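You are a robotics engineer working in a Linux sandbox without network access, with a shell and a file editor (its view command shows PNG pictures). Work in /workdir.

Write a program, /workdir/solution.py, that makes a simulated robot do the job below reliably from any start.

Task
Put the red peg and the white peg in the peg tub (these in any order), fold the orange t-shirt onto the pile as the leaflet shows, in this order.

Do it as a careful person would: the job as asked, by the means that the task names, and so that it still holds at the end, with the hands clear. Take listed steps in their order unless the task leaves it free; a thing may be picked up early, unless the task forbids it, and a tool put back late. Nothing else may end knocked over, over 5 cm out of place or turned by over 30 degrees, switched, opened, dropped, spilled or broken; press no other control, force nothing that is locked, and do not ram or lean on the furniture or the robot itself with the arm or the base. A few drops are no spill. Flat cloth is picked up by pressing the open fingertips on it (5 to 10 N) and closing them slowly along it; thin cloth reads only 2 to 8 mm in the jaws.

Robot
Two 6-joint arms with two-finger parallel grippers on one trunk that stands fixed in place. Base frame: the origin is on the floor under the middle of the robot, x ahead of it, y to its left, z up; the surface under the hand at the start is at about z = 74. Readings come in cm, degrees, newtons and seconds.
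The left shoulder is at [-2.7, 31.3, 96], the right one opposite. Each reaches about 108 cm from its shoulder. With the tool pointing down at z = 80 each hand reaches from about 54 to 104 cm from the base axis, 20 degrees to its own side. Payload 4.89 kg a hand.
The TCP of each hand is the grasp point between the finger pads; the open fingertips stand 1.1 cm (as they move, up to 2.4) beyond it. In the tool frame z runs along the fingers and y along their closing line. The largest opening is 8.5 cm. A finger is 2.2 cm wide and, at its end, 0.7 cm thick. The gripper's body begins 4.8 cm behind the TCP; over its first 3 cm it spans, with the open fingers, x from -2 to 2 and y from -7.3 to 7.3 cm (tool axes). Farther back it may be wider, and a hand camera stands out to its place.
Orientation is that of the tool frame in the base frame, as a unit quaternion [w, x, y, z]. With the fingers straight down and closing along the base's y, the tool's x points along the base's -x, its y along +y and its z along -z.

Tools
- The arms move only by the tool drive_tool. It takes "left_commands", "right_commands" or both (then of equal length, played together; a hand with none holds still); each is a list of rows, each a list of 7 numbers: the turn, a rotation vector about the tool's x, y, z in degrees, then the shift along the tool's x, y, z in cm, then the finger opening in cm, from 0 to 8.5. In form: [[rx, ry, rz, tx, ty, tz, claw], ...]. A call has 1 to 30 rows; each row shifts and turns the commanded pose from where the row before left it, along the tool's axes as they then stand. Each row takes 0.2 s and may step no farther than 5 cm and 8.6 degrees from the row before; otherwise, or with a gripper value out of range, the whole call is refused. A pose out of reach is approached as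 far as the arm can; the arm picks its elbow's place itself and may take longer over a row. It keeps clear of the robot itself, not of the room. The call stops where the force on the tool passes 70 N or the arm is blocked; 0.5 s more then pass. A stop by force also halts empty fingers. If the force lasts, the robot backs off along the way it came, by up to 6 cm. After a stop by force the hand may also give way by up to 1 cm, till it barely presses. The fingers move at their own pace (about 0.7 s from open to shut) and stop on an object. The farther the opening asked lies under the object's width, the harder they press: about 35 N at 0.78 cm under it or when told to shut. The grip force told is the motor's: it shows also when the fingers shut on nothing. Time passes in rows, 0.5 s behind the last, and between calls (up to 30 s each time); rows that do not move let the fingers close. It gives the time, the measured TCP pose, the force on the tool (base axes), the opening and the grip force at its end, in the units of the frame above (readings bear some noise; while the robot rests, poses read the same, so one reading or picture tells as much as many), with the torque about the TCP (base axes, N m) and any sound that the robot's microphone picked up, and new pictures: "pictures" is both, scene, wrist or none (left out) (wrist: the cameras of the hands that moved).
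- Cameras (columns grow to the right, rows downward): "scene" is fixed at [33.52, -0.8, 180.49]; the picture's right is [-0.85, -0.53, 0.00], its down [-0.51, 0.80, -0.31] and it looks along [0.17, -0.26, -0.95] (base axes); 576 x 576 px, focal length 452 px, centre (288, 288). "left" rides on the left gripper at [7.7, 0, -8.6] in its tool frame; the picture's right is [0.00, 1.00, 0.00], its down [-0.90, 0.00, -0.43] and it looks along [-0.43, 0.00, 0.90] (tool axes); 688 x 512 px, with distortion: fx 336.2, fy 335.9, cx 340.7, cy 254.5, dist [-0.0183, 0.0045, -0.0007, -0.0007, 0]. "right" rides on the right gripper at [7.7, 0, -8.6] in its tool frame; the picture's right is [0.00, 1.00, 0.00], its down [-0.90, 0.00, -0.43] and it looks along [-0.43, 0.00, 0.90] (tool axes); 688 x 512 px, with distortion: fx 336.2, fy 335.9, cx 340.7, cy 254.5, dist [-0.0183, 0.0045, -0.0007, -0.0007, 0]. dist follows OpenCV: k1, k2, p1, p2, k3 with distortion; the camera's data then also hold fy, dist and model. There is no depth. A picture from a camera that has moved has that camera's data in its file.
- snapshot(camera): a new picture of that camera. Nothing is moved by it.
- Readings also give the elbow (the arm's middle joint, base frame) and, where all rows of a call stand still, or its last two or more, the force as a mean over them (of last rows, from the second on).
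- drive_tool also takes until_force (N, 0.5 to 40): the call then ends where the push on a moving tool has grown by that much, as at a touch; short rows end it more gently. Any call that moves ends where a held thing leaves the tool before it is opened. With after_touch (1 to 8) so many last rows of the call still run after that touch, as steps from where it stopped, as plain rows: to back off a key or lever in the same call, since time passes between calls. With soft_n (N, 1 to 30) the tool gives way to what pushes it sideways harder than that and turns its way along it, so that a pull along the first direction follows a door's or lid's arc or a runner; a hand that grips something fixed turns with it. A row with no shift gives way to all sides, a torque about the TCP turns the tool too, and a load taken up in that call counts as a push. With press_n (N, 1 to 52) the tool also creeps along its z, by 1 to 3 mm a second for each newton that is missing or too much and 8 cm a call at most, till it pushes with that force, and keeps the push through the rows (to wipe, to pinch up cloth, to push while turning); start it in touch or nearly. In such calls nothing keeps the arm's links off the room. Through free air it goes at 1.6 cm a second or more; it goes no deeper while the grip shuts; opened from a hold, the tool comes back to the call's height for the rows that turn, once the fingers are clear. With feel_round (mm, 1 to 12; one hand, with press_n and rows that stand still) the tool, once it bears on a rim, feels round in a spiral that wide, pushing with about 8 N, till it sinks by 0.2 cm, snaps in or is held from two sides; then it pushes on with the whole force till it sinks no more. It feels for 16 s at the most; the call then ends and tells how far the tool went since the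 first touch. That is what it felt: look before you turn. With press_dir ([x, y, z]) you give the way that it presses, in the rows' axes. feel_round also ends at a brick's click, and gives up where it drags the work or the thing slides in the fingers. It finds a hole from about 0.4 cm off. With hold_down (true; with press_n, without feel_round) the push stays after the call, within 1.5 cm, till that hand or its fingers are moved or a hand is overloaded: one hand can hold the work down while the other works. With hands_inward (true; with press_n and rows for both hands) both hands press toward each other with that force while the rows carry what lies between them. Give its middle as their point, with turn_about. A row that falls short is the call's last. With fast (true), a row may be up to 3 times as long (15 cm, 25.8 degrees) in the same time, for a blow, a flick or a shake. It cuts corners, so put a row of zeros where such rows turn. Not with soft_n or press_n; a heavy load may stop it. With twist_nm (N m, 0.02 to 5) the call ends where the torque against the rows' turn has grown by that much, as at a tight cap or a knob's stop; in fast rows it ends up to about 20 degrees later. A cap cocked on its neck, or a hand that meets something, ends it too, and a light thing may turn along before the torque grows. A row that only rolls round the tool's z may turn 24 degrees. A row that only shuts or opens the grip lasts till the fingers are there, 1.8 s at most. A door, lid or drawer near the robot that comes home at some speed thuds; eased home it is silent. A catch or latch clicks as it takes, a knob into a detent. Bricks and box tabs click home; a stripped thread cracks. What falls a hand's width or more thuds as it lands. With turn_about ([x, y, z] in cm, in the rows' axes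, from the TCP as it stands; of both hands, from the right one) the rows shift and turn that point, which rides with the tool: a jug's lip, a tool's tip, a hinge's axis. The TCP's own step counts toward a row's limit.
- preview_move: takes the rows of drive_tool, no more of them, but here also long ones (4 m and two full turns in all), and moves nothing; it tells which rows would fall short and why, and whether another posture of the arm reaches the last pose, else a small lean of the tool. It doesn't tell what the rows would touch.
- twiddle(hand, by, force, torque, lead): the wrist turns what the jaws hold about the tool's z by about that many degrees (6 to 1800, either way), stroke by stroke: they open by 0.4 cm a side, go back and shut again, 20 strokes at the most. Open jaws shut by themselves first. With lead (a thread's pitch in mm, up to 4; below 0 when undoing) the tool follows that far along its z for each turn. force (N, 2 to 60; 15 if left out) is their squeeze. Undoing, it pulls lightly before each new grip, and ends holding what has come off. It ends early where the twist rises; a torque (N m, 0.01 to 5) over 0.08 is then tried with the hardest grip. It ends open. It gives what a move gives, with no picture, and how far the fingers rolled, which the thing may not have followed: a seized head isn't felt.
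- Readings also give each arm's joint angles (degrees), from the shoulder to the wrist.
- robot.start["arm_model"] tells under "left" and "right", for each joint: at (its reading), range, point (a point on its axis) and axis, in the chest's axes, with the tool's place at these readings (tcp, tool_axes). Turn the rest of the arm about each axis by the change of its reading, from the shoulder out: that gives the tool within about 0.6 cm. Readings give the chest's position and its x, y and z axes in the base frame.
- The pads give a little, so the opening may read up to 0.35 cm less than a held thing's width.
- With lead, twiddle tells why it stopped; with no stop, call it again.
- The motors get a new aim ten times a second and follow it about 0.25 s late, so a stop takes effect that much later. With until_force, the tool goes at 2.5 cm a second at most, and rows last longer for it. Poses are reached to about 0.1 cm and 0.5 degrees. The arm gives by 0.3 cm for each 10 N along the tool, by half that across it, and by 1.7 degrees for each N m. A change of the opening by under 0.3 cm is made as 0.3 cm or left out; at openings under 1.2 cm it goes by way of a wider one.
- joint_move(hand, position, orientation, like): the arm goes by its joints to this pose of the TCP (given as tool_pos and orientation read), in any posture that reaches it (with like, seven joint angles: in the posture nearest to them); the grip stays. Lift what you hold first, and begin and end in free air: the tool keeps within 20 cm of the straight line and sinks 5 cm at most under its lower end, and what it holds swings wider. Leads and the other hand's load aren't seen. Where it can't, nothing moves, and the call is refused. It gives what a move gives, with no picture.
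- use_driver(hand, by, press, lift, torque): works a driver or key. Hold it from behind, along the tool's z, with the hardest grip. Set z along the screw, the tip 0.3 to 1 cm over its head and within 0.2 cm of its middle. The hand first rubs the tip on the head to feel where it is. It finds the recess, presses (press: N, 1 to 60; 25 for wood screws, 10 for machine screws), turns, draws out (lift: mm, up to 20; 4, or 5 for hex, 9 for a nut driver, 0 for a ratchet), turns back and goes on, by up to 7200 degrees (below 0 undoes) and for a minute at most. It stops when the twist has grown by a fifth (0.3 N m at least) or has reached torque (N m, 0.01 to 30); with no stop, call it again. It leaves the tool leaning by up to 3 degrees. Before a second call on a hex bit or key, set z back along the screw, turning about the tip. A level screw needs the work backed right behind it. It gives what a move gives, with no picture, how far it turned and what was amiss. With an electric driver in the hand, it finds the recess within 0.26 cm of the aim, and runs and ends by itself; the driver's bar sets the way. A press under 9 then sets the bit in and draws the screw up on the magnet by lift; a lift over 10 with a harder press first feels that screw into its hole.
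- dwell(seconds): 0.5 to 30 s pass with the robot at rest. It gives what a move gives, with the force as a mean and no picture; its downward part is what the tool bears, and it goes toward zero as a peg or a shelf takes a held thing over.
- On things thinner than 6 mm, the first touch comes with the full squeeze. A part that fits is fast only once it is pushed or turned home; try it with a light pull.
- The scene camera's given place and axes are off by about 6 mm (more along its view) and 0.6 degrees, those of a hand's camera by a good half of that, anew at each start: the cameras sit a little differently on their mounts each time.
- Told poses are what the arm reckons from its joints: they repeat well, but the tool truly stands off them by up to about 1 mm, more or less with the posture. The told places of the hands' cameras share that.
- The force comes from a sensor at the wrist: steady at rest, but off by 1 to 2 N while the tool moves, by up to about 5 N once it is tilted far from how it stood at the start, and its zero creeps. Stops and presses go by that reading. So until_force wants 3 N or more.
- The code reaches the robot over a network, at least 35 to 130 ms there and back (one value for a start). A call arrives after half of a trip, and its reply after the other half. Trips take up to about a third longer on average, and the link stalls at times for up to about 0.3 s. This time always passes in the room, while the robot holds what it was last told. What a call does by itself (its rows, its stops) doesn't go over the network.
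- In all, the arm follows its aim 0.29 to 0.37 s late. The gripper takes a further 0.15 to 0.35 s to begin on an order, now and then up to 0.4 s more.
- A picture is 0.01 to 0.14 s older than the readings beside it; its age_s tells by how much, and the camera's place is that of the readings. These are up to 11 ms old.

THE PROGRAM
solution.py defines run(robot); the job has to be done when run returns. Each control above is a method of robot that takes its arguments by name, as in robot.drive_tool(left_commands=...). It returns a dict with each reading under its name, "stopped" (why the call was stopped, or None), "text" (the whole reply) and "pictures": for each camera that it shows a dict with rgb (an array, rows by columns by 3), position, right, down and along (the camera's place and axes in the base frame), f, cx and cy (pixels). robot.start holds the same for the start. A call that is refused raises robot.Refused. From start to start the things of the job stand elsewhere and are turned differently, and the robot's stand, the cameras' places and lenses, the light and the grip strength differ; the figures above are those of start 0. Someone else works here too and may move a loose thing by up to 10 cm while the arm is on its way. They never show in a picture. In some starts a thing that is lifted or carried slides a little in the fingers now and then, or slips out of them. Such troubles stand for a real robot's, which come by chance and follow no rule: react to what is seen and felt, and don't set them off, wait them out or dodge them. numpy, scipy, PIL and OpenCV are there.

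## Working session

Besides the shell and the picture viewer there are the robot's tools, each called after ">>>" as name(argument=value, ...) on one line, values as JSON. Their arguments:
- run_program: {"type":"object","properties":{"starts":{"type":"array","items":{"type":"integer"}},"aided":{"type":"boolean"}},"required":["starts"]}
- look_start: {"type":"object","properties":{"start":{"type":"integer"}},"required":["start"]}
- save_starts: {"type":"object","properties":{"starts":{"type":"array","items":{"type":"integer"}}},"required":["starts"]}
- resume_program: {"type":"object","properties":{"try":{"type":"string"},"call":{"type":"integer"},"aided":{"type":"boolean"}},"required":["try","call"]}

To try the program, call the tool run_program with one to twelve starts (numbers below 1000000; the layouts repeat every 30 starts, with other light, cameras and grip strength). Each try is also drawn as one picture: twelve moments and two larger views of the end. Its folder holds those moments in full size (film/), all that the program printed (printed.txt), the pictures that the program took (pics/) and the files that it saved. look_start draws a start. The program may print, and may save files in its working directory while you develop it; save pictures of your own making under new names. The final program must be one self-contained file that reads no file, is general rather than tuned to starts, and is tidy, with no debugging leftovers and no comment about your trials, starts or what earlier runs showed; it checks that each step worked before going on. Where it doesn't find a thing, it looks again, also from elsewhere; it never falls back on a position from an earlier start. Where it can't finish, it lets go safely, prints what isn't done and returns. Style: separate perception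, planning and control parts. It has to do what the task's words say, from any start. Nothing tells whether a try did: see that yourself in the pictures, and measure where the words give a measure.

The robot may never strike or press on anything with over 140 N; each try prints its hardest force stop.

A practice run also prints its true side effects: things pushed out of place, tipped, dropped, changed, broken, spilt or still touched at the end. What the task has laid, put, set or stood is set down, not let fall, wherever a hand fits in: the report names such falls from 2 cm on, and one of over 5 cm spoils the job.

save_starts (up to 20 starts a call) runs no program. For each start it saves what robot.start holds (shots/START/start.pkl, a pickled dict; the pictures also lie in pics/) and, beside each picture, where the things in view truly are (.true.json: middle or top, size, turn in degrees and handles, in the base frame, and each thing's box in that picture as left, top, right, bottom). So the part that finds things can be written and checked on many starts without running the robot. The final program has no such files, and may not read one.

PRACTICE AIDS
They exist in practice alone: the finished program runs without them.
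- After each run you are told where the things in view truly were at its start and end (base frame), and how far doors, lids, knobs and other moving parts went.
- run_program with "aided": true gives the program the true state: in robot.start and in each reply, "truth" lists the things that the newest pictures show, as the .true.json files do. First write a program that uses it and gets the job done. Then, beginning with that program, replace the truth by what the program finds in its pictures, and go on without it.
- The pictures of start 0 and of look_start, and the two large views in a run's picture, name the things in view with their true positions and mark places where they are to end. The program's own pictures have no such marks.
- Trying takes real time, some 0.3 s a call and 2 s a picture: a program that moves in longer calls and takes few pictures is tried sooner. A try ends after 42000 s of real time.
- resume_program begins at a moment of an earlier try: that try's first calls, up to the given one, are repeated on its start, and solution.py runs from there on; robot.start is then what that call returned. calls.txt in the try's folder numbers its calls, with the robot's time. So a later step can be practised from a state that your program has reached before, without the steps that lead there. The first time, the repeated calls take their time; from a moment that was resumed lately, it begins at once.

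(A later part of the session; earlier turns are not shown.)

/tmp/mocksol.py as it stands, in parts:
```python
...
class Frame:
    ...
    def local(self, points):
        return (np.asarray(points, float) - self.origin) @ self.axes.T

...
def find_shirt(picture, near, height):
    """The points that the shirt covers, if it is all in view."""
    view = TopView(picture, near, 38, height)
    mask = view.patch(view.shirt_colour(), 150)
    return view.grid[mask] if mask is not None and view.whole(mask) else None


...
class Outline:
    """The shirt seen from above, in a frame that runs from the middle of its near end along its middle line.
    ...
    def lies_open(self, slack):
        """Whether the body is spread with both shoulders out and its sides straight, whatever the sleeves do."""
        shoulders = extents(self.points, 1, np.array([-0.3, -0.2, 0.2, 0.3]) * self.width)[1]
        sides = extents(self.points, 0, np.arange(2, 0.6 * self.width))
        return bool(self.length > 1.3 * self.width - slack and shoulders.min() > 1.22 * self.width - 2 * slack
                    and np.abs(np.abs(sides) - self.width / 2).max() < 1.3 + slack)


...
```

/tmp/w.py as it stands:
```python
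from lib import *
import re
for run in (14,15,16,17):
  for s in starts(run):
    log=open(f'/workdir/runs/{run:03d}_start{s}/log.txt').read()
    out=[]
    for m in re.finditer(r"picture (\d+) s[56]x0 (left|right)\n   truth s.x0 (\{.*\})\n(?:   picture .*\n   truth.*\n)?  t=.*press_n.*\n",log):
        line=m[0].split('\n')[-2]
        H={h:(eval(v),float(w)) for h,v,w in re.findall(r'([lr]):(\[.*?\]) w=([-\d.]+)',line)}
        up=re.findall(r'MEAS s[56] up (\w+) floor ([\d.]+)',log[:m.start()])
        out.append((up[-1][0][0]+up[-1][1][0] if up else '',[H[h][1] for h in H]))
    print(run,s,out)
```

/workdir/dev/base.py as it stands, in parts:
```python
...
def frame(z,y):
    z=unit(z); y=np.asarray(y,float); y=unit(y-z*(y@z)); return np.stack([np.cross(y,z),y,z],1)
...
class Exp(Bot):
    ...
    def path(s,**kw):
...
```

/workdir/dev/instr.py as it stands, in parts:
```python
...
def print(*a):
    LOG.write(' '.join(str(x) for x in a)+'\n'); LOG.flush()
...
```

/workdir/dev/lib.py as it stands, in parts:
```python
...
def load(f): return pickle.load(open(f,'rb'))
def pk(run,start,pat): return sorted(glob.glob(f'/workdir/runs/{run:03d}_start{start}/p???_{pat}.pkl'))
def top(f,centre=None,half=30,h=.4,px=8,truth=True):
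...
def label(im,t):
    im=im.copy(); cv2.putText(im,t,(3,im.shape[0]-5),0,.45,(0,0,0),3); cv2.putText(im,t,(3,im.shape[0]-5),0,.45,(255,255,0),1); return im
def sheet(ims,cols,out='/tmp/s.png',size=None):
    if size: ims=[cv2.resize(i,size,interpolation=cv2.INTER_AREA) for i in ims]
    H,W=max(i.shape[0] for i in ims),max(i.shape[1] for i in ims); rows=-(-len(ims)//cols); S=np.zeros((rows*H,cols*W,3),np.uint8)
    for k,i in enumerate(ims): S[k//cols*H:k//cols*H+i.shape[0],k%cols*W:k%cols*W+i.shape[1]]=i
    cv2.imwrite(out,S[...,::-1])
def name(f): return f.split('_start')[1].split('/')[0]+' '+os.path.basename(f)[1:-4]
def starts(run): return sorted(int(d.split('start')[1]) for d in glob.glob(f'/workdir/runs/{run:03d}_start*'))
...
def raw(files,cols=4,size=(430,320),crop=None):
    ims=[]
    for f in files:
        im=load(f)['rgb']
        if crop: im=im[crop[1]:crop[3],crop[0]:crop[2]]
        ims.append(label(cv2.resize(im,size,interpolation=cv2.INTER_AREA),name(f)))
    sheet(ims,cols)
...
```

View /tmp/s.png

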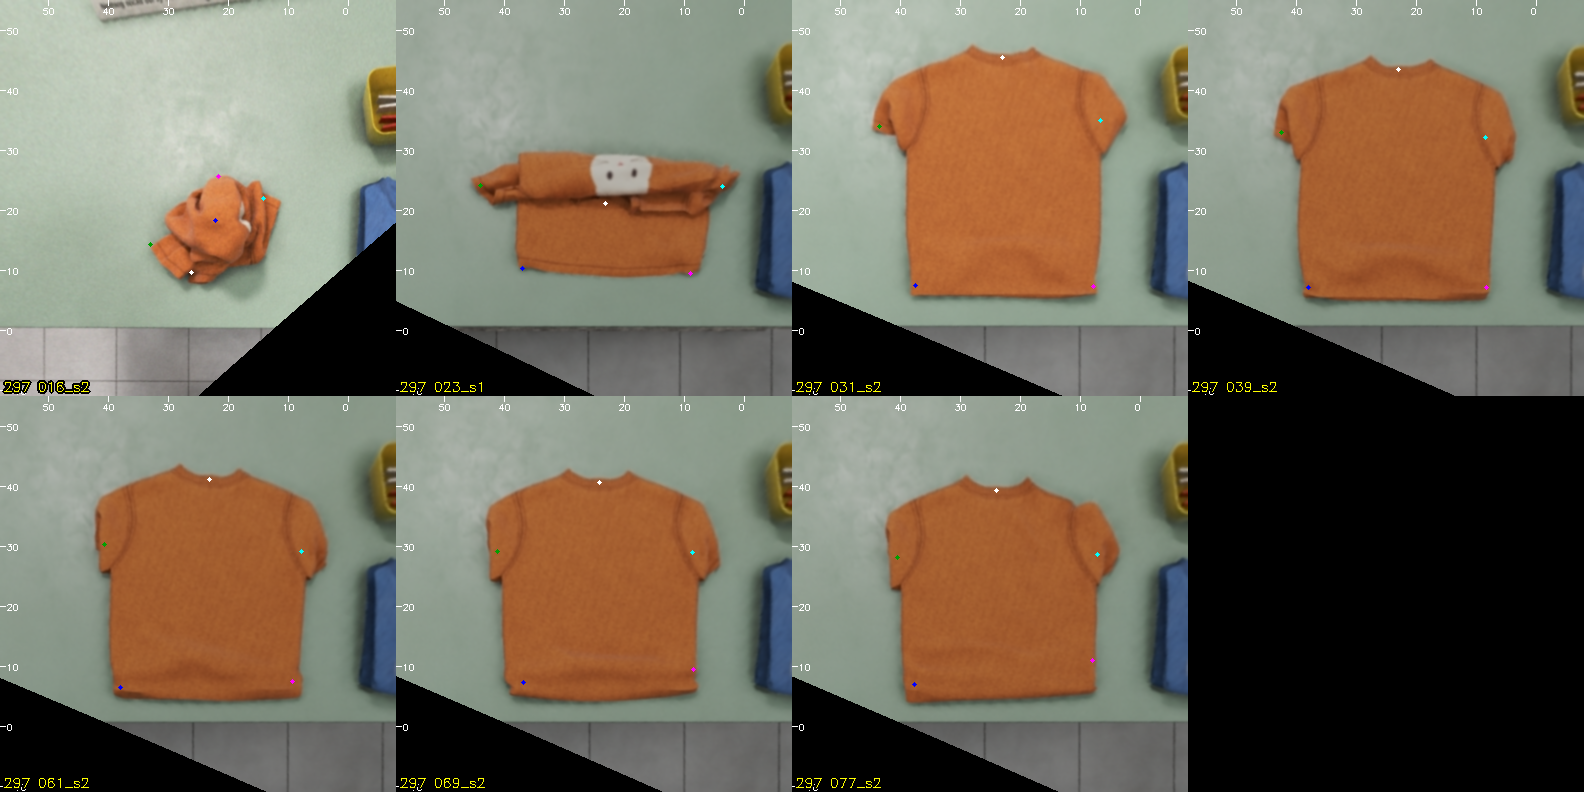

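```bash
cd /workdir; cat > /tmp/b2.py <<'EOF'
from lib import *
import re
for run in (15,16,17,18):
  for s in starts(run):
    log=open(f'/workdir/runs/{run:03d}_start{s}/log.txt').read()
    out=[]
    for m in re.finditer(r"plan s2 2.5 cost .*?(\{.*\}) to",log):
        rest=log[m.end():]; nx=re.search(r'plan s[123] ',rest)
        seg=rest[:nx.start()] if nx else rest
        if 's2x0' not in seg: continue
        H=eval(m[1]); x0=eval(re.search(r'truth s2x0 (\{.*\})',seg)[1])
        hem=sorted(x0['own_corners'][:2],key=lambda p:-p[1])
        ins=[round(H[h][0]-c[0],1) for h,c in zip('lr',hem)]
        w=re.findall(r"press_n.*",seg); w=[re.findall(r' w=([-\d.]+)',x) for x in w]
        pm=re.search(r'picture (\d+) s2 (\w+)\n   truth s2 (\{.*\})',seg)
        if not pm: continue
        f=pk(run,s,'s2_*'); f=[x for x in f if int(os.path.basename(x)[1:4])==int(pm[1])][0]
        p=load(f); T=eval(pm[3]); pts=find_shirt(p,np.array(T['centre'][:2]),0.4)
        try:
            o=Outline(pts,0,22.5); hc=o.frame.local(np.array(sorted(T['own_corners'][:2],key=lambda p:-p[1]))[:,:2])
            out.append(f"ins {ins} w {' '.join('/'.join(x) for x in w)} -> L {o.length:.1f} W {o.width:.1f} hem {np.round(hc[:,0],1).tolist()} {'ok' if o.lies_open(0) else 'slack' if o.lies_open(1) else 'NO'}")
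        except Exception as e: out.append(f'ins {ins} err')
    print(run,s,'\n       '.join(out))
EOF
dev/py /tmp/b2.py
```

```text
15 210 ins [0.4, 0.5] w 0.21/0.21 -> L 41.0 W 30.0 hem [0.4, 2.7] ok
15 211 ins [0.1, 1.2] w 0.2/0.24 -> L 42.5 W 31.2 hem [0.4, 1.2] ok
15 212 ins [1.3, 0.5] w 0.63/0.22 -> L 38.3 W 17.6 hem [26.8, 2.5] NO
       ins [0.9, 0.7] w 0.55/0.55 -> L 42.7 W 31.5 hem [-1.1, 0.7] ok
15 214 ins [0.9, 0.9] w 0.31/0.24 -> L 43.2 W 31.8 hem [0.7, 1.8] ok
15 217 ins [0.9, -1.4] w 0.47/0.2 -> L 41.9 W 30.6 hem [-0.1, 0.3] ok
15 220 ins [0.7, 1.3] w 0.04/0.2 0.24 -> L 41.4 W 31.4 hem [-0.9, -0.7] ok
15 222 ins [0.3, 0.6] w 0.24/0.59 -> L 42.4 W 31.8 hem [0.2, 1.0] ok
15 227 ins [0.5, 0.8] w 0.17/0.23 -> L 42.9 W 31.8 hem [0.4, 1.6] ok
15 230 ins [1.4, 1.2] w 0.22/0.22 -> L 42.3 W 31.2 hem [0.4, -0.4] ok
15 235 ins [1.1, 1.1] w 0.13/0.4 -> L 22.8 W 15.4 hem [7.6, 9.4] NO
       ins [-5.4, -7.5] w 0.21/0.27 -> L 33.6 W 12.1 hem [17.6, 11.5] NO
       ins [2.3, -3.9] w 0.36/0.21 -> L 32.5 W 29.6 hem [31.9, 31.1] NO
15 236 ins [1.3, 1.5] w 0.0/0.2 0.0 0.2 -> L 42.6 W 31.4 hem [0.3, -1.3] ok
15 239 ins [0.2, 0.2] w 0.49/0.19 -> L 43.5 W 31.6 hem [2.1, 1.2] ok
16 243 ins [0.7, 0.6] w 0.24/0.19 -> L 43.4 W 31.8 hem [0.5, 0.7] ok
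16 245 ins [1.4, 0.2] w 0.16/0.24 0.45 -> L 41.1 W 31.2 hem [-1.3, -1.1] ok
16 246 ins [0.3, 0.6] w 0.47/0.25 -> L 42.8 W 32.4 hem [0.6, 2.0] slack
       ins [0.2, 0.0] w 0.15/0.43 0.25 -> L 43.4 W 32.0 hem [1.4, 1.4] ok
16 248 ins [0.9, -0.3] w 0.24/0.51 -> L 43.4 W 32.0 hem [0.0, 2.1] ok
16 249 ins [1.2, 0.7] w 0.09/0.44 0.2 -> L 41.7 W 31.6 hem [-1.5, -0.2] ok
16 254 ins [1.1, 1.7] w 0.58/0.58 -> L 36.4 W 26.4 hem [20.1, -3.4] NO
       ins [1.3, 1.7] w 0.61/0.22 -> L 42.8 W 31.9 hem [1.7, -0.1] ok
16 256 ins [1.0, 0.3] w 0.23/0.47 -> L 41.8 W 31.9 hem [-0.7, 2.5] ok
16 258 ins [0.4, 0.2] w 0.23/0.21 -> L 42.8 W 31.1 hem [1.6, 1.0] ok
16 260 ins [1.0, -0.3] w 0.23/0.2 -> L 42.8 W 31.5 hem [0.3, 1.3] ok
16 262 ins [1.1, 1.3] w 0.0/0.44 0.47 -> L 42.8 W 31.6 hem [-0.2, 0.0] ok
16 263 ins [0.9, -0.6] w 0.6/0.68 -> L 18.7 W 34.4 hem [0.5, 2.7] NO
       ins [1.0, -2.9] w 0.36/0.56 -> L 42.3 W 30.1 hem [-1.6, 0.7] slack
       ins [0.8, 1.8] w 0.64/0.2 -> L 42.7 W 31.2 hem [1.2, 1.6] ok
16 267 ins [1.0, 1.1] w 0.67/0.32 -> L 38.7 W 17.9 hem [28.3, 3.6] NO
       ins [1.3, 0.8] w 0.23/0.72 -> L 43.0 W 31.6 hem [0.2, 0.7] ok
17 270 ins [0.5, 0.7] w 0.18/0.44 -> L 43.1 W 32.0 hem [1.3, 0.4] ok
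17 271 
17 272 ins [0.9, 1.0] w 0.29/0.26 -> L 43.0 W 31.6 hem [0.5, 0.3] ok
17 273 ins [2.1, 1.8] w 0.21/0.21 -> L 43.8 W 32.0 hem [-0.9, -0.8] ok
17 274 ins [0.5, 0.7] w 0.44/0.23 -> L 41.8 W 31.0 hem [-0.2, 0.5] ok
17 275 ins [0.3, 0.5] w 0.16/0.2 0.24 -> L 43.2 W 32.0 hem [1.8, 1.1] ok
17 276 ins [0.6, 0.1] w 0.23/0.55 -> L 44.2 W 32.2 hem [1.3, 1.8] ok
17 277 ins [0.5, 0.0] w 0.48/0.2 -> L 42.7 W 31.8 hem [0.4, -0.6] ok
17 278 ins [1.6, 1.7] w 0.24/0.2 -> L 42.0 W 31.6 hem [-1.1, 0.5] ok
17 279 ins [0.8, 1.4] w 0.24/0.33 -> L 43.6 W 31.8 hem [0.5, 0.7] ok
17 280 ins [0.8, -0.8] w 0.35/0.49 -> L 42.1 W 31.4 hem [-0.4, -0.0] ok
17 281 ins [1.3, 1.2] w 0.2/0.2 -> L 42.5 W 31.2 hem [-0.4, 2.6] ok
18 282 ins [1.0, 0.6] w 0.17/0.43 -> L 42.7 W 31.6 hem [-0.0, 0.3] ok
18 283 ins [1.3, 0.2] w 0.48/0.35 -> L 41.0 W 31.5 hem [-2.4, 1.3] ok
       ins [1.9, 0.5] w 0.33/0.53 -> L 40.6 W 31.3 hem [-2.9, 0.8] slack
       ins [1.8, 0.9] w 0.24/0.44 -> L 40.4 W 31.3 hem [-3.1, 2.2] slack
18 285 ins [1.2, -0.7] w 0.15/0.33 0.15 0.21 -> L 43.3 W 31.8 hem [-0.3, 2.8] ok
18 286 ins [1.0, 0.9] w 0.32/0.29 -> L 43.0 W 31.4 hem [0.4, 0.9] ok
18 288 ins [0.3, 0.6] w 0.22/0.25 -> L 43.0 W 31.4 hem [0.2, 0.8] ok
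18 289 ins [0.9, -0.1] w 0.2/0.6 -> L 42.9 W 32.2 hem [0.0, 1.1] ok
18 290 ins [0.9, 0.7] w 0.23/0.41 -> L 43.2 W 31.6 hem [0.9, -0.1] ok
18 291 ins [0.5, 0.5] w 0.21/0.25 -> L 43.1 W 31.6 hem [0.8, 0.6] ok
18 293 ins [1.2, 1.1] w 0.16/0.24 0.24 -> L 42.4 W 31.4 hem [-0.5, 0.0] ok
18 295 ins [0.3, -1.8] w 0.43/0.29 -> L 41.4 W 31.1 hem [0.4, -1.0] ok
18 297 ins [1.4, 1.5] w 0.32/0.36 -> L 41.6 W 32.2 hem [1.5, 1.7] slack
       ins [-0.6, -0.3] w 0.36/0.24 -> L 40.3 W 32.2 hem [1.4, 2.5] NO
       ins [-0.4, -0.6] w 0.16/0.32 0.4 -> L 39.2 W 32.2 hem [0.9, 2.6] NO
       ins [-0.8, -1.3] w 0.16/0.36 0.48 -> L 38.8 W 32.0 hem [1.3, 3.4] NO
       ins [-0.4, -1.3] w 0.56/0.4 -> L 38.2 W 32.2 hem [2.8, 5.0] NO
       ins [-0.9, -2.6] w 0.4/0.36 -> L 37.0 W 32.4 hem [2.3, 6.1] NO
18 299 ins [1.2, 0.4] w 0.16/0.32 0.16 0.2 -> L 42.3 W 31.8 hem [-1.2, 1.8] ok
```

```bash
cd /workdir; sed -i 's/for run in (14,15,16,17)/for run in (18,)/' /tmp/w.py; dev/py /tmp/w.py; grep -nE "plan s5|plan s6|press_n|^[a-zA-Z]|LEFT" runs/018_start291/log.txt | sed -n '/MEAS s5/,$p' | cut -c1-250; cat > /tmp/b3.py <<'EOF'
from lib import *
fs=pk(18,291,'s[56]*')
print([os.path.basename(f) for f in fs])
raw([f for f in fs if 'x' in os.path.basename(f)][:24],6,size=(320,238))
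EOF
dev/py /tmp/b3.py
```

```text
18 282 [('F0', [0.63, 0.79]), ('T0', [0.92, 0.92])]
18 283 [('F0', [1.41, 1.12]), ('T0', [3.19, 1.23]), ('T0', [1.21, 1.65]), ('T4', [1.23, 1.43]), ('T4', [1.12]), ('T4', [8.32]), ('T4', [1.17, 2.53])]
18 285 [('F0', [0.84, 0.84]), ('T0', [0.96, 1.2])]
18 286 [('F0', [3.36, 1.16]), ('F0', [1.65, 1.36]), ('T0', [0.87, 0.87])]
18 288 [('F0', [2.45, 1.01]), ('T4', [0.79, 1.4])]
18 289 [('F0', [0.85, 1.16]), ('T4', [0.81, 0.81])]
18 290 [('F0', [0.99, 0.84]), ('F0', [0.84, 0.93])]
18 291 [('F0', [0.84, 1.08]), ('T0', [0.97, 3.19]), ('T0', [1.27, 1.2]), ('T4', [1.01, 1.16])]
18 293 [('F0', [0.68, 0.64])]
18 295 [('F0', [1.03, 0.79]), ('T4', [0.84, 1.88])]
18 297 []
18 299 [('F0', [0.59, 0.72])]
218:MEAS s5 up False floor 0.0 at [7.8, 26.7] -1.8 off goal [1.5, -0.3] -0.5 len 23.3 tips [[23.0, 5.7], [22.9, -6.5]] 
221:   plan s5 2.5 cost 67.3 pen 0 {'l': [16.4, 32.1, -1.8], 'r': [15.9, 19.9, -1.8]} to [14.4, -11.1, 1.5] 46.7s
222:   plan s5 2.5 cost 31.5 pen 0 {'l': [8.3, 22.4, 90.0], 'r': [20.5, 22.3, 90.0]} to [14.4, -11.1, 1.5] 3.8s
223:   plan s5 2.5 cost 29.0 pen 0 {'l': [16.4, 32.1, -1.8], 'r': [15.9, 19.9, -1.8]} to [14.0, 14.0, 90.0] 4.1s
224:   plan s5 2.5 cost 21.9 pen 0 {'l': [19.7, 11.6, -90.0], 'r': [7.5, 11.7, -90.0]} to [14.4, -11.1, 1.5] 1.7s
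225:   plan s5 2.5 cost 23.7 pen 0 {'l': [16.4, 32.1, -1.8], 'r': [15.9, 19.9, -1.8]} to [14.0, 20.0, -90.0] 3.0s
226:   plan s5 2.5 cost 51.9 pen 0 {'l': [12.7, 25.6, 75.0], 'r': [24.4, 22.3, 75.0]} to [14.4, -11.1, 1.5] 6.3s
227:   plan s5 2.5 cost 24.5 pen 0 {'l': [23.7, 13.4, -75.0], 'r': [11.9, 10.3, -75.0]} to [14.4, -11.1, 1.5] 2.1s
228:   plan s5 2.5 cost 46.5 pen 0 {'l': [16.4, 32.1, -1.8], 'r': [15.9, 19.9, -1.8]} to [16.0, 20.0, -75.0] 8.3s
229:   plan s5 2.5 cost 55.0 pen 0 {'l': [10.3, 22.6, 105.0], 'r': [22.1, 25.7, 105.0]} to [14.4, -11.1, 1.5] 14.0s
230:   plan s5 2.5 cost 23.7 pen 0 {'l': [16.4, 32.1, -1.8], 'r': [15.9, 19.9, -1.8]} to [14.0, 20.0, -90.0] 3.0s
237:  t=297.7 real=4633 n=23 {'press_n': 12}  l:[12.4, 32.3, 0.6, -91.8, -15.8, -3.3] w=0.84 F=[2.9, -1.1, 12.1] r:[12.0, 20.3, 0.5, 88.4, -15.8, 5.0] w=1.08 F=[1.3, 1.4, 15.3]
244:   LEFT BEHIND 0.0
247:   LEFT BEHIND 0.0
262:MEAS s5 up True floor 0.0 at [14.0, 19.3] -80.8 off goal [0.7, -0.0] 9.2 len 21.1 tips [[20.7, 6.7], [20.9, -5.5]] 
265:   plan s5 2.5 cost 20.6 pen 0 {'l': [21.8, 13.3, -80.8], 'r': [9.8, 11.2, -80.8]} to [14.4, -11.1, 1.5] 1.2s
266:   plan s5 2.5 cost 20.6 pen 0 {'l': [21.8, 13.3, -80.8], 'r': [9.8, 11.2, -80.8]} to [14.4, -11.1, 1.5] 1.3s
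273:  t=337.9 real=5985 n=22 {'press_n': 12}  l:[21.2, 17.2, 0.6, -171.0, -6.2, 15.4] w=0.97 F=[0.5, -1.1, 11.9] r:[9.4, 15.8, -0.0, 9.4, 13.7, 18.8] w=3.19 F=[-1.5, 1.9, 19.3]
285:turning the shirt over: the fingers got more than the shirt
289:MEAS s5 up True floor 0.0 at [13.8, 16.9] -77.1 off goal [3.1, -0.2] 12.9 len 21.2 tips [[21.1, 6.9], [20.3, -5.3]] 
292:   plan s5 2.5 cost 21.2 pen 0 {'l': [22.1, 11.7, -77.1], 'r': [10.2, 9.1, -77.1]} to [14.4, -11.1, 1.5] 1.6s
293:   plan s5 2.5 cost 21.2 pen 0 {'l': [22.1, 11.7, -77.1], 'r': [10.2, 9.1, -77.1]} to [14.4, -11.1, 1.5] 1.6s
300:  t=365.5 real=7093 n=23 {'press_n': 12}  l:[21.2, 15.8, 0.5, -167.0, -3.4, 15.7] w=1.27 F=[-1.7, -1.2, 17.5] r:[9.5, 13.3, 0.3, 12.7, 12.9, 19.3] w=1.2 F=[1.4, -1.8, 11.2]
307:   LEFT BEHIND 0.0
310:   LEFT BEHIND 0.0
324:MEAS s5 up True floor 4.2 at [17.1, -11.0] -6.0 off goal [2.7, 0.0] -7.5 len 20.6 tips [[20.3, 6.9], [19.9, -5.3]] misfit 3.3 ['its edges are off those of the pile'] 
327:   plan s6 2.5 cost 24.7 pen 0 {'l': [24.6, -4.8, -6.0], 'r': [23.2, -17.0, -6.0]} to [14.4, -11.1, 1.5] 0.6s
328:   plan s6 2.5 cost 24.7 pen 0 {'l': [24.6, -4.8, -6.0], 'r': [23.2, -17.0, -6.0]} to [14.4, -11.1, 1.5] 0.6s
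335:  t=402.2 real=8789 n=23 {'press_n': 12}  l:[20.6, -4.7, 3.7, -96.2, -9.1, -30.9] w=1.01 F=[4.0, 5.7, 8.7] r:[19.2, -16.6, 4.7, 84.5, -6.3, -3.7] w=1.16 F=[-0.4, -1.3, 18.1]
342:   LEFT BEHIND 0.0
345:   LEFT BEHIND 0.0
359:MEAS s6 up True floor 4.2 at [14.2, -11.4] 0.2 off goal [-0.2, -0.3] -1.3 len 18.8 tips [[18.3, 6.1], [18.7, -6.1]] misfit 2.2 ['its size is not that of the pile'] 
362:Not done: fold the shirt onto the pile (the shirt is folded, but its size is not that of the pile).
364:END
['p060_s5_left.pkl', 'p061_s5x0_left.pkl', 'p062_s5x0_right.pkl', 'p063_s5x1_left.pkl', 'p064_s5x1_right.pkl', 'p065_s5_left.pkl', 'p066_s5_right.pkl', 'p067_s5x2_left.pkl', 'p068_s5x2_right.pkl', 'p069_s5_left.pkl', 'p070_s5x0_left.pkl', 'p071_s5x0_right.pkl', 'p072_s5x1_left.pkl', 'p073_s5x1_right.pkl', 'p074_s5x2_left.pkl', 'p075_s5x2_right.pkl', 'p076_s5_left.pkl', 'p077_s5x0_left.pkl', 'p078_s5x0_right.pkl', 'p079_s5x1_left.pkl', 'p080_s5x1_right.pkl', 'p081_s5_left.pkl', 'p082_s5_right.pkl', 'p083_s5x2_left.pkl', 'p084_s5x2_right.pkl', 'p085_s5_right.pkl', 'p086_s6x0_left.pkl', 'p087_s6x0_right.pkl', 'p088_s6x1_left.pkl', 'p089_s6x1_right.pkl', 'p090_s6_left.pkl', 'p091_s6_right.pkl', 'p092_s6x2_left.pkl', 'p093_s6x2_right.pkl', 'p094_s6_right.pkl']
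```

View /tmp/s.png

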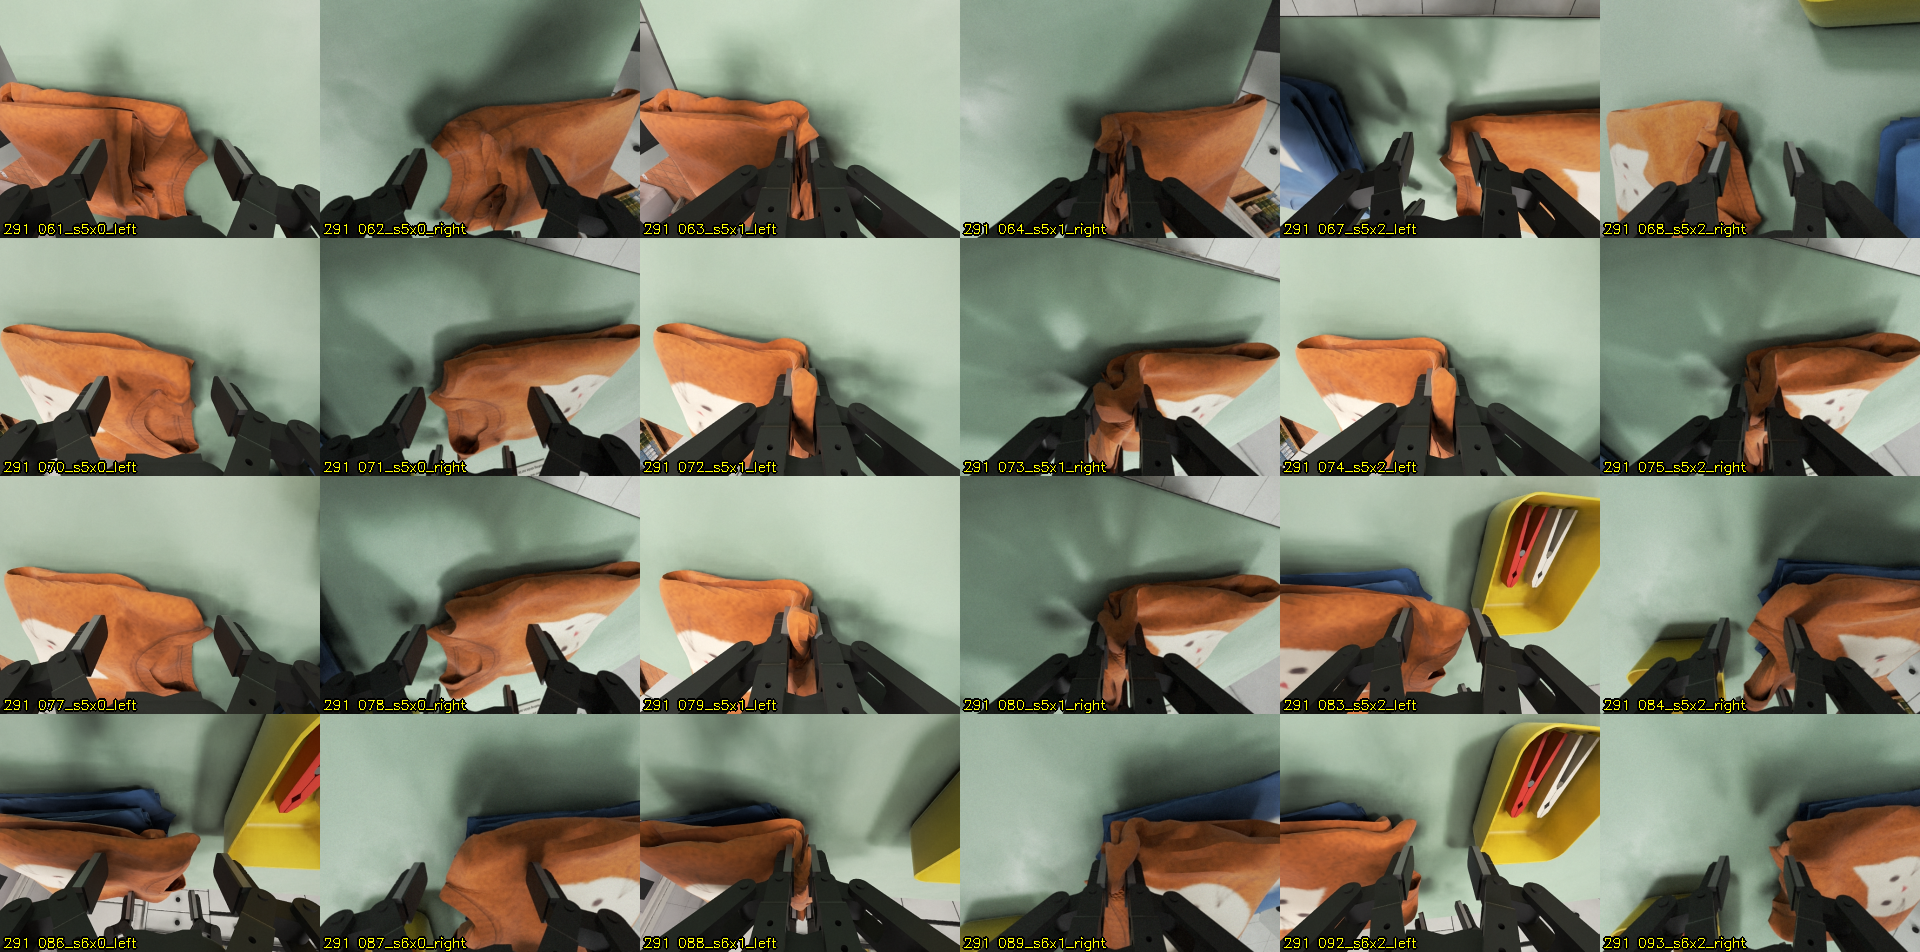

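```bash
cd /workdir; for s in 291 286 283 288 295; do echo == $s; grep -v "picture\|truth" runs/018_start$s/log.txt | sed -n '/MEAS s5/,$p' | grep -A4 -E "press_n.* w=(1\.[6-9]|[2-9])" | cut -c1-220; done; echo; for r in 015_start212 015_start239 017_start274 016_start256; do echo == $r;  grep -v "picture\|truth" runs/$r/log.txt | sed -n '/MEAS s5/,$p' | grep -A3 -E "press_n.* w=(1\.[6-9]|[2-9])" | cut -c1-220; done
```

```text
== 291
  t=337.9 real=5985 n=22 {'press_n': 12}  l:[21.2, 17.2, 0.6, -171.0, -6.2, 15.4] w=0.97 F=[0.5, -1.1, 11.9] r:[9.4, 15.8, -0.0, 9.4, 13.7, 18.8] w=3.19 F=[-1.5, 1.9, 19.3]
  t=339.5 real=6184 n=2   l:[21.7, 13.4, 1.0, -170.5, -6.5, 14.8] w=0.87 F=[-0.6, 1.1, 2.3] r:[9.7, 11.1, 0.7, 9.4, 13.1, 18.0] w=1.08 F=[-0.6, 1.4, 3.1]
  t=341.3 real=6353 n=2   l:[21.7, 13.4, 0.9, -170.5, -6.5, 14.8] w=4.6 F=[0.4, 0.9, 0.0] r:[9.6, 11.1, 0.6, 9.2, 12.7, 17.6] w=4.56 F=[-1.6, 0.5, -0.1]
  t=342.6 real=6424 n=2   l:[21.8, 13.4, 7.9, -170.5, -6.5, 14.8] w=4.6 F=[0.5, 1.2, 0.2] r:[9.6, 11.1, 7.6, 9.2, 12.7, 17.6] w=4.6 F=[-2.0, 0.4, -0.6]
turning the shirt over: the fingers got more than the shirt
== 286
  t=346.4 real=6014 n=23 {'press_n': 12}  l:[21.0, 29.1, 0.1, -86.9, -15.5, -4.9] w=3.36 F=[4.6, -1.1, 21.5] r:[21.5, 17.1, 0.5, 92.7, -16.4, 3.1] w=1.16 F=[0.1, -0.7, 20.7]
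  t=347.9 real=6178 n=2   l:[24.9, 29.4, 0.9, -87.5, -16.0, -4.5] w=0.84 F=[-2.3, -0.6, 2.4] r:[25.4, 17.2, 0.8, 92.6, -16.1, 3.1] w=0.99 F=[0.0, 0.9, 3.0]
  t=349.9 real=6338 n=2   l:[24.9, 29.4, 0.9, -87.5, -15.9, -4.4] w=4.64 F=[-1.5, 0.4, 0.5] r:[25.5, 17.1, 0.7, 92.6, -16.1, 3.1] w=4.61 F=[1.0, 0.2, -0.3]
  t=351.1 real=6409 n=2   l:[24.9, 29.4, 7.9, -87.5, -15.8, -4.5] w=4.64 F=[-0.6, -0.8, 0.3] r:[25.5, 17.1, 7.7, 92.6, -15.9, 3.3] w=4.61 F=[1.5, 0.4, -0.2]
turning the shirt over: the fingers got more than the shirt
--
  t=401.4 real=7196 n=23 {'press_n': 12}  l:[23.3, 29.2, 0.4, -87.7, -15.4, -4.5] w=1.65 F=[3.2, 1.3, 28.5] r:[23.5, 17.1, 0.4, 92.1, -16.0, 3.5] w=1.36 F=[-1.1, -1.2, 24.1]
   LEFT BEHIND 0.0
   LEFT BEHIND 0.0
  t=407.1 real=7581 n=22   l:[39.6, 5.5, 18.6, -164.5, -10.7, -4.6] w=0.81 F=[-2.2, -0.9, 0.2] r:[28.1, 2.1, 18.8, 15.6, 8.4, 6.9] w=0.84 F=[0.0, 0.1, -0.3]
  t=409.7 real=7729 n=9   l:[35.4, 22.2, 1.8, -164.5, -8.7, -6.0] w=0.81 F=[-2.1, -0.5, 0.9] r:[23.6, 18.9, 1.7, 15.3, 7.3, 8.3] w=0.87 F=[1.0, -0.8, 1.9]
== 283
  t=417.6 real=8768 n=23 {'press_n': 12}  l:[10.2, 26.2, -0.1, 13.2, 31.8, -10.0] w=3.19 F=[-0.4, 0.1, 21.2] r:[21.6, 29.4, 0.6, 13.2, 4.0, -15.5] w=1.23 F=[-0.4, 2.2, 13.0]
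  t=419.0 real=8842 n=2   l:[8.7, 30.9, 0.7, 12.8, 30.0, -8.4] w=1.03 F=[1.2, 0.4, 3.6] r:[20.5, 33.3, 0.9, 13.3, 3.3, -15.7] w=1.12 F=[0.0, -1.8, 2.2]
  t=421.0 real=8927 n=2   l:[8.6, 30.9, 0.7, 12.8, 30.1, -8.3] w=4.6 F=[1.1, 0.7, 2.1] r:[20.5, 33.3, 0.8, 13.2, 3.3, -15.6] w=4.64 F=[-0.3, -0.9, 0.5]
  t=422.1 real=8969 n=2   l:[8.6, 31.0, 7.7, 12.9, 30.0, -8.3] w=4.6 F=[0.6, 1.4, 1.8] r:[20.6, 33.3, 7.8, 13.3, 3.4, -15.6] w=4.64 F=[0.0, -1.0, -0.4]
turning the shirt over: the fingers got more than the shirt
--
  t=449.1 real=9249 n=23 {'press_n': 12}  l:[9.9, 28.9, 0.4, 7.7, 30.5, -12.3] w=1.21 F=[2.3, 4.0, 13.0] r:[22.0, 30.4, 0.5, 187.5, 6.5, -15.1] w=1.65 F=[-1.6, 1.0, 15.3]
   LEFT BEHIND 0.8
   LEFT BEHIND 0.0
  t=455.4 real=9570 n=24   l:[4.5, -4.8, 18.5, -86.0, 12.4, -17.4] w=1.08 F=[0.2, 0.8, 1.8] r:[5.4, -16.9, 18.7, 94.4, -11.1, 0.1] w=1.28 F=[-0.1, 1.2, -0.5]
  t=458.0 real=9697 n=9   l:[16.5, -3.9, 5.9, -85.9, 22.1, -24.1] w=1.08 F=[0.1, 0.7, 3.3] r:[17.3, -16.1, 5.8, 94.0, -11.0, 0.1] w=1.28 F=[0.0, 0.6, 0.4]
--
  t=514.9 real=11747 n=22 {'press_n': 18}  l:[23.6, -6.0, 3.4, -76.5, 4.2, -44.3] w=8.32 F=[-1.1, 5.2, 8.9]
  t=516.9 real=11869 n=2   l:[23.6, -4.4, 4.8, -76.4, 5.2, -43.9] w=1.72 F=[-2.1, 1.6, 5.9] r:[22.0, -16.3, 4.8, 83.4, -6.4, 0.6] w=1.43 F=[-4.6, 1.7, 12.9]
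  t=520.2 real=12046 n=2   l:[23.6, -4.4, 4.8, -76.6, 4.9, -44.0] w=4.64 F=[0.5, 1.2, 1.8] r:[22.0, -16.3, 5.0, 83.5, -6.8, 0.7] w=4.6 F=[-0.4, 0.4, 0.0]
  t=521.5 real=12085 n=2   l:[23.6, -4.4, 11.4, -76.2, 5.4, -43.6] w=4.64 F=[-0.4, 1.7, 2.2] r:[22.0, -16.3, 11.3, 83.5, -5.9, 0.4] w=4.6 F=[-0.4, 0.2, 0.2]
squaring the shirt: the fingers got more than the shirt
--
  t=551.4 real=12522 n=23 {'press_n': 12}  l:[21.4, -7.4, 4.7, -73.6, 10.0, -52.5] w=1.17 F=[7.5, 3.1, 21.2] r:[19.8, -17.0, 4.5, 86.3, -6.2, 0.3] w=2.53 F=[-2.5, -0.8, 23.5]
  t=553.4 real=12655 n=2   l:[24.1, -5.9, 4.7, -74.1, 8.0, -52.0] w=1.23 F=[-5.6, -5.7, 17.0] r:[23.6, -17.2, 4.7, 86.0, -6.5, 0.9] w=1.36 F=[-8.4, 5.6, 19.5]
  t=557.8 real=12858 n=2   l:[24.1, -6.0, 5.0, -74.1, 7.8, -52.5] w=4.55 F=[0.7, 2.3, 2.3] r:[23.6, -17.2, 4.9, 86.0, -5.7, 0.8] w=4.55 F=[-0.3, 0.0, 0.5]
  t=559.1 real=12904 n=2   l:[24.4, -5.7, 10.8, -73.9, 8.4, -50.6] w=4.6 F=[0.0, 1.8, 2.7] r:[23.8, -17.4, 10.7, 86.0, -5.7, 0.8] w=4.55 F=[-0.4, 0.5, 0.3]
squaring the shirt: the fingers got more than the shirt
== 288
  t=318.9 real=4679 n=22 {'press_n': 12}  l:[12.0, 16.9, 0.1, -92.1, -15.8, 12.8] w=2.45 F=[-2.2, -0.4, 24.8] r:[11.6, 5.3, 0.3, -92.1, -14.7, 37.7] w=1.01 F=[5.9, -1.1, 18.6]
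   LEFT BEHIND 0.2
   LEFT BEHIND 0.0
  t=326.1 real=5101 n=30   l:[-2.7, -8.1, 22.2, 39.1, 20.9, 0.9] w=0.86 F=[3.3, 1.3, -1.1] r:[6.7, -0.4, 22.4, 38.5, -19.4, 0.6] w=0.79 F=[-2.7, -0.1, -0.1]
  t=328.6 real=5232 n=9   l:[1.5, -15.7, 22.3, 85.0, 9.7, 19.8] w=0.83 F=[2.9, 3.3, -0.1] r:[2.7, -3.5, 22.5, 84.5, -19.7, -11.2] w=0.79 F=[-2.0, -1.5, -0.1]
== 295
  t=408.6 real=7874 n=23 {'press_n': 12}  l:[18.4, -3.0, 4.7, -98.4, -3.8, 13.2] w=0.84 F=[5.2, -3.3, 13.7] r:[18.7, -15.7, 4.5, 91.7, -6.1, 16.4] w=1.88 F=[7.2, -3.1, 19.7]
   LEFT BEHIND 0.0
   LEFT BEHIND 0.0
  t=411.8 real=8132 n=11   l:[4.4, -5.8, 20.7, -96.9, -0.6, -0.4] w=0.76 F=[0.5, 0.3, -0.3] r:[4.9, -18.0, 20.6, 92.8, -8.7, 6.9] w=1.03 F=[-0.6, 0.7, 0.3]
  t=414.3 real=8282 n=9   l:[18.8, -5.2, 6.0, -97.5, 10.8, 1.4] w=0.76 F=[-1.0, 1.0, 0.7] r:[19.4, -17.4, 6.0, 92.8, -6.5, 8.8] w=1.03 F=[-0.7, 0.7, 0.7]

== 015_start212
  t=406.2 real=7755 n=20 {'press_n': 12}  l:[18.6, -3.3, 4.6, -88.5, -5.7, 4.3] w=0.7 F=[2.3, -2.8, 15.4] r:[18.7, -15.4, 4.4, 91.3, -6.1, 8.1] w=2.44 F=[1.5, -2.2, 19.5]
   LEFT BEHIND 0.0
  t=410.4 real=8030 n=2   r:[18.9, -15.3, 4.9, 91.5, -6.4, 8.1] w=2.48 F=[1.0, -0.6, 1.5]
  t=411.3 real=8083 n=1   r:[18.7, -15.6, 6.2, 91.5, -6.4, 8.1] w=2.48 F=[0.1, -0.4, -0.1]
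--
  t=419.6 real=8476 n=20 {'press_n': 15}  r:[18.7, -15.3, 4.2, 91.6, -6.2, 8.0] w=2.59 F=[-2.3, -2.3, 22.1]
  t=422.9 real=8625 n=2   r:[18.9, -15.2, 4.9, 91.7, -6.1, 8.5] w=2.52 F=[0.8, -0.8, 1.3]
  t=423.9 real=8657 n=1   r:[18.7, -15.4, 6.1, 91.7, -6.1, 7.7] w=2.52 F=[0.2, -0.6, -0.1]
  t=425.6 real=8714 n=2   r:[22.4, -15.6, 11.0, 91.1, -6.2, 8.2] w=7.44 F=[-0.3, -0.1, 0.1]
--
  t=432.2 real=9076 n=20 {'press_n': 18}  r:[18.9, -15.3, 4.3, 91.5, -6.0, 8.3] w=2.29 F=[2.5, -2.9, 21.7]
  t=436.8 real=9219 n=19   l:[21.9, -3.5, 4.8, -88.4, -6.4, 3.7] w=0.67 F=[2.8, -0.1, 13.2] r:[22.4, -15.6, 4.8, 91.1, -6.6, 7.9] w=0.85 F=[1.1, -0.3, 17.2]
  t=440.2 real=9355 n=2   l:[22.0, -3.5, 5.0, -88.4, -6.2, 3.7] w=3.59 F=[-0.5, -0.2, 0.2] r:[22.6, -15.6, 5.1, 91.1, -6.6, 8.0] w=3.59 F=[0.5, -0.6, 0.8]
  t=441.4 real=9391 n=2   l:[21.6, -3.5, 11.1, -88.5, -6.5, 3.5] w=3.59 F=[-0.6, -0.3, -0.9] r:[22.2, -15.8, 10.9, 91.0, -6.3, 7.3] w=3.59 F=[-0.1, -0.5, 0.6]
== 015_start239
  t=446.7 real=8879 n=21 {'press_n': 12}  l:[21.2, -3.1, 4.4, -89.3, -5.7, -0.1] w=2.93 F=[0.4, 0.2, 14.2] r:[21.4, -15.1, 4.4, 90.6, -6.0, 8.1] w=0.49 F=[3.9, -2.3, 12.3]
   LEFT BEHIND 0.0
  t=450.1 real=9090 n=2   l:[21.4, -3.2, 5.2, -89.4, -5.7, -0.3] w=2.47 F=[1.5, -0.3, 1.5]
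  t=451.0 real=9118 n=1   l:[21.1, -3.1, 6.7, -89.4, -5.7, -0.3] w=2.47 F=[0.8, 0.5, -0.3]
--
  t=460.7 real=9447 n=21 {'press_n': 15}  l:[21.2, -3.0, 4.3, -89.3, -5.7, 0.6] w=2.74 F=[1.0, 0.9, 14.7]
  t=464.1 real=9601 n=2   l:[21.5, -3.0, 4.9, -89.3, -5.6, 0.2] w=2.43 F=[1.6, -0.2, 4.8]
  t=465.0 real=9636 n=1   l:[21.1, -3.0, 6.6, -89.3, -5.7, 0.2] w=2.39 F=[0.7, 0.5, -0.2]
  t=466.7 real=9698 n=2   l:[25.0, -2.9, 11.0, -89.3, -6.0, 0.1] w=7.71 F=[0.2, 0.7, 0.2]
--
  t=478.8 real=10183 n=21 {'press_n': 18}  l:[21.4, -2.9, 3.8, -88.8, -4.8, 0.1] w=4.56 F=[10.2, -4.2, 20.9]
  t=483.3 real=10338 n=19   l:[24.6, -3.0, 4.8, -89.5, -7.6, -0.1] w=0.8 F=[2.7, 5.6, 21.6] r:[24.6, -15.1, 4.7, 90.7, -5.8, 8.0] w=0.46 F=[0.3, 1.7, 1.7]
  t=487.5 real=10486 n=2   l:[24.7, -2.9, 5.1, -89.6, -7.7, -0.1] w=3.57 F=[1.0, 0.6, 0.8] r:[24.6, -15.2, 4.6, 90.7, -5.8, 8.0] w=3.65 F=[0.9, 0.8, 0.7]
  t=488.6 real=10515 n=2   l:[24.3, -3.2, 10.7, -89.6, -7.4, -0.6] w=3.61 F=[1.0, 0.4, -0.1] r:[24.5, -15.2, 11.6, 90.7, -5.8, 8.0] w=3.65 F=[0.1, 1.4, 0.0]
== 017_start274
  t=296.6 real=6408 n=19 {'press_n': 12}  l:[23.0, 30.1, 0.3, -91.5, -15.8, -3.5] w=2.0 F=[3.1, 2.3, 28.7] r:[22.7, 17.8, 0.5, 89.3, -16.0, 4.2] w=0.73 F=[3.1, 2.5, 11.5]
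  t=298.4 real=6502 n=2   l:[25.8, 30.1, 0.5, -90.7, -16.5, -3.8] w=0.91 F=[-3.0, -0.8, 6.0] r:[25.8, 17.8, 1.0, 88.9, -16.1, 4.5] w=0.65 F=[-0.7, 1.7, 2.4]
  t=301.2 real=6617 n=2   l:[25.7, 30.1, 0.7, -90.7, -16.3, -3.8] w=4.63 F=[-0.9, 0.0, -0.3] r:[25.8, 17.8, 0.9, 88.9, -16.1, 4.5] w=4.63 F=[0.1, 1.4, -0.5]
  t=302.2 real=6646 n=2   l:[25.7, 30.2, 7.3, -90.7, -16.2, -3.9] w=4.68 F=[-0.8, -0.2, -0.5] r:[25.8, 17.8, 7.9, 88.9, -16.0, 4.5] w=4.63 F=[0.0, 1.0, -0.8]
== 016_start256
  t=318.0 real=6545 n=20 {'press_n': 12}  l:[21.4, 29.0, 0.4, 90.9, -15.7, -16.1] w=1.69 F=[-0.7, -2.1, 19.0] r:[21.8, 16.9, 0.7, 90.9, -16.2, 11.7] w=1.09 F=[1.6, 1.6, 12.9]
   LEFT BEHIND 0.0
   LEFT BEHIND 0.0
  t=325.0 real=7058 n=30   l:[10.2, -3.9, 22.6, -35.5, -17.1, -9.1] w=0.91 F=[-0.2, -0.6, -0.9] r:[0.2, 3.2, 22.8, -35.6, 22.1, 0.2] w=0.88 F=[1.5, -0.2, -1.0]
```

```bash
cd /workdir; cat > /tmp/b4.py <<'EOF'
from lib import *
for run in (17,18):
  for s in starts(run):
    fs=[f for f in pk(run,s,'s[56]_*') if load(f)['spots'][f.split('_')[-1][:-4]][2]>25]
    if not fs: continue
    T=load(fs[-1])['truth']; sh=T['orange t-shirt']
    if s==282: print({k:v for k,v in sh.items()}); print(T.get('pile'),T.get('pile0'))
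    print(run,s,{k:np.round(v,1).tolist() for k,v in sh.items() if k in('size','top_z','yaw','lies_open')})
f=pk(18,282,'*')
for x in f[:8]:
    T=load(x)['truth']
    if 'pile' in T: print(T['pile']); break
EOF
dev/py /tmp/b4.py
```

```text
17 270 {'top_z': 83.1, 'lies_open': 0.3}
17 272 {'top_z': 83.1, 'lies_open': 0.2}
17 273 {'top_z': 82.0, 'lies_open': 0.3}
17 274 {'top_z': 81.6, 'lies_open': 0.3}
17 275 {'top_z': 77.9, 'lies_open': 0.3}
17 276 {'top_z': 81.4, 'lies_open': 0.3}
17 277 {'top_z': 83.0, 'lies_open': 0.3}
17 278 {'top_z': 82.2, 'lies_open': 0.2}
17 279 {'top_z': 82.5, 'lies_open': 0.2}
17 280 {'top_z': 82.6, 'lies_open': 0.3}
17 281 {'top_z': 83.2, 'lies_open': 0.3}
{'name': 'orange t-shirt', 'centre': array([13.4566194 , -8.24512144,  5.6       ]), 'corners': [array([ 23.4566194 , -16.44512144,   5.5       ]), array([22.1566194 ,  1.05487856,  5.        ]), array([3.2566194 , 0.35487856, 5.9       ]), array([  4.8566194 , -18.34512144,   4.9       ])], 'top_z': 81.8, 'own_corners': [array([22.0566194 , -3.84512144,  4.9       ]), array([ 21.0566194 , -10.34512144,   5.6       ]), array([ 15.8566194 , -11.34512144,   5.4       ]), array([14.1566194 , -1.64512144,  5.        ])], 'lies_open': 0.25, 'neck': array([23.0566194 , -8.44512144,  4.3       ])}
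{'name': 'folded blue t-shirt', 'centre': array([13.9566194 , -8.34512144,  3.1       ]), 'size': [18.9, 22.9, 2.1], 'yaw': np.float64(-85.0), 'tilt': 0, 'foot_top_z': [76.1, 78.2]} {'name': 'folded blue t-shirt', 'centre': array([15.1566194 , -7.54512144,  1.        ]), 'size': [18.9, 22.9, 2.1], 'yaw': np.float64(-88.0), 'tilt': 0, 'foot_top_z': [73.8, 76.2]}
18 282 {'top_z': 81.8, 'lies_open': 0.2}
18 283 {'top_z': 82.8, 'lies_open': 0.2}
18 285 {'top_z': 81.7, 'lies_open': 0.2}
18 286 {'top_z': 82.3, 'lies_open': 0.3}
18 288 {'top_z': 82.4, 'lies_open': 0.3}
18 289 {'top_z': 81.4, 'lies_open': 0.3}
18 290 {'top_z': 83.6, 'lies_open': 0.2}
18 291 {'top_z': 82.8, 'lies_open': 0.2}
18 293 {'top_z': 82.2, 'lies_open': 0.3}
18 295 {'top_z': 81.7, 'lies_open': 0.3}
18 299 {'top_z': 82.2, 'lies_open': 0.3}
{'name': 'folded blue t-shirt', 'centre': array([13.9566194 , -8.34512144,  3.1       ]), 'size': [18.9, 22.9, 2.1], 'yaw': np.float64(-85.0), 'tilt': 0, 'foot_top_z': [76.1, 78.2]}
```

```bash
cd /workdir; cat > /tmp/b5.py <<'EOF'
from lib import *
ims=[]
for s in (282,285,286,290,293,299):
    fs=pk(18,s,'s5*'); x2=[f for f in fs if 'x2' in os.path.basename(f)]
    k={286:2,290:2}.get(s,0); a,b=x2[k:k+2]
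    nxt=[f for f in fs if f>b and '_s5_' in f][0]
    for f in (a,b):
        ims.append(label(cv2.resize(load(f)['rgb'][60:440,110:580],(470,380)),name(f)))
    T=load(nxt)['truth']['orange t-shirt']
    ims.append(label(top(nxt,centre=T['centre'][:2],half=15,h=5.5 if T['centre'][2]>3 else 1.3,px=12.6),name(nxt)))
sheet(ims[:18],6,size=(330,290))
EOF
dev/py /tmp/b5.py
```

```text
(no output)
```

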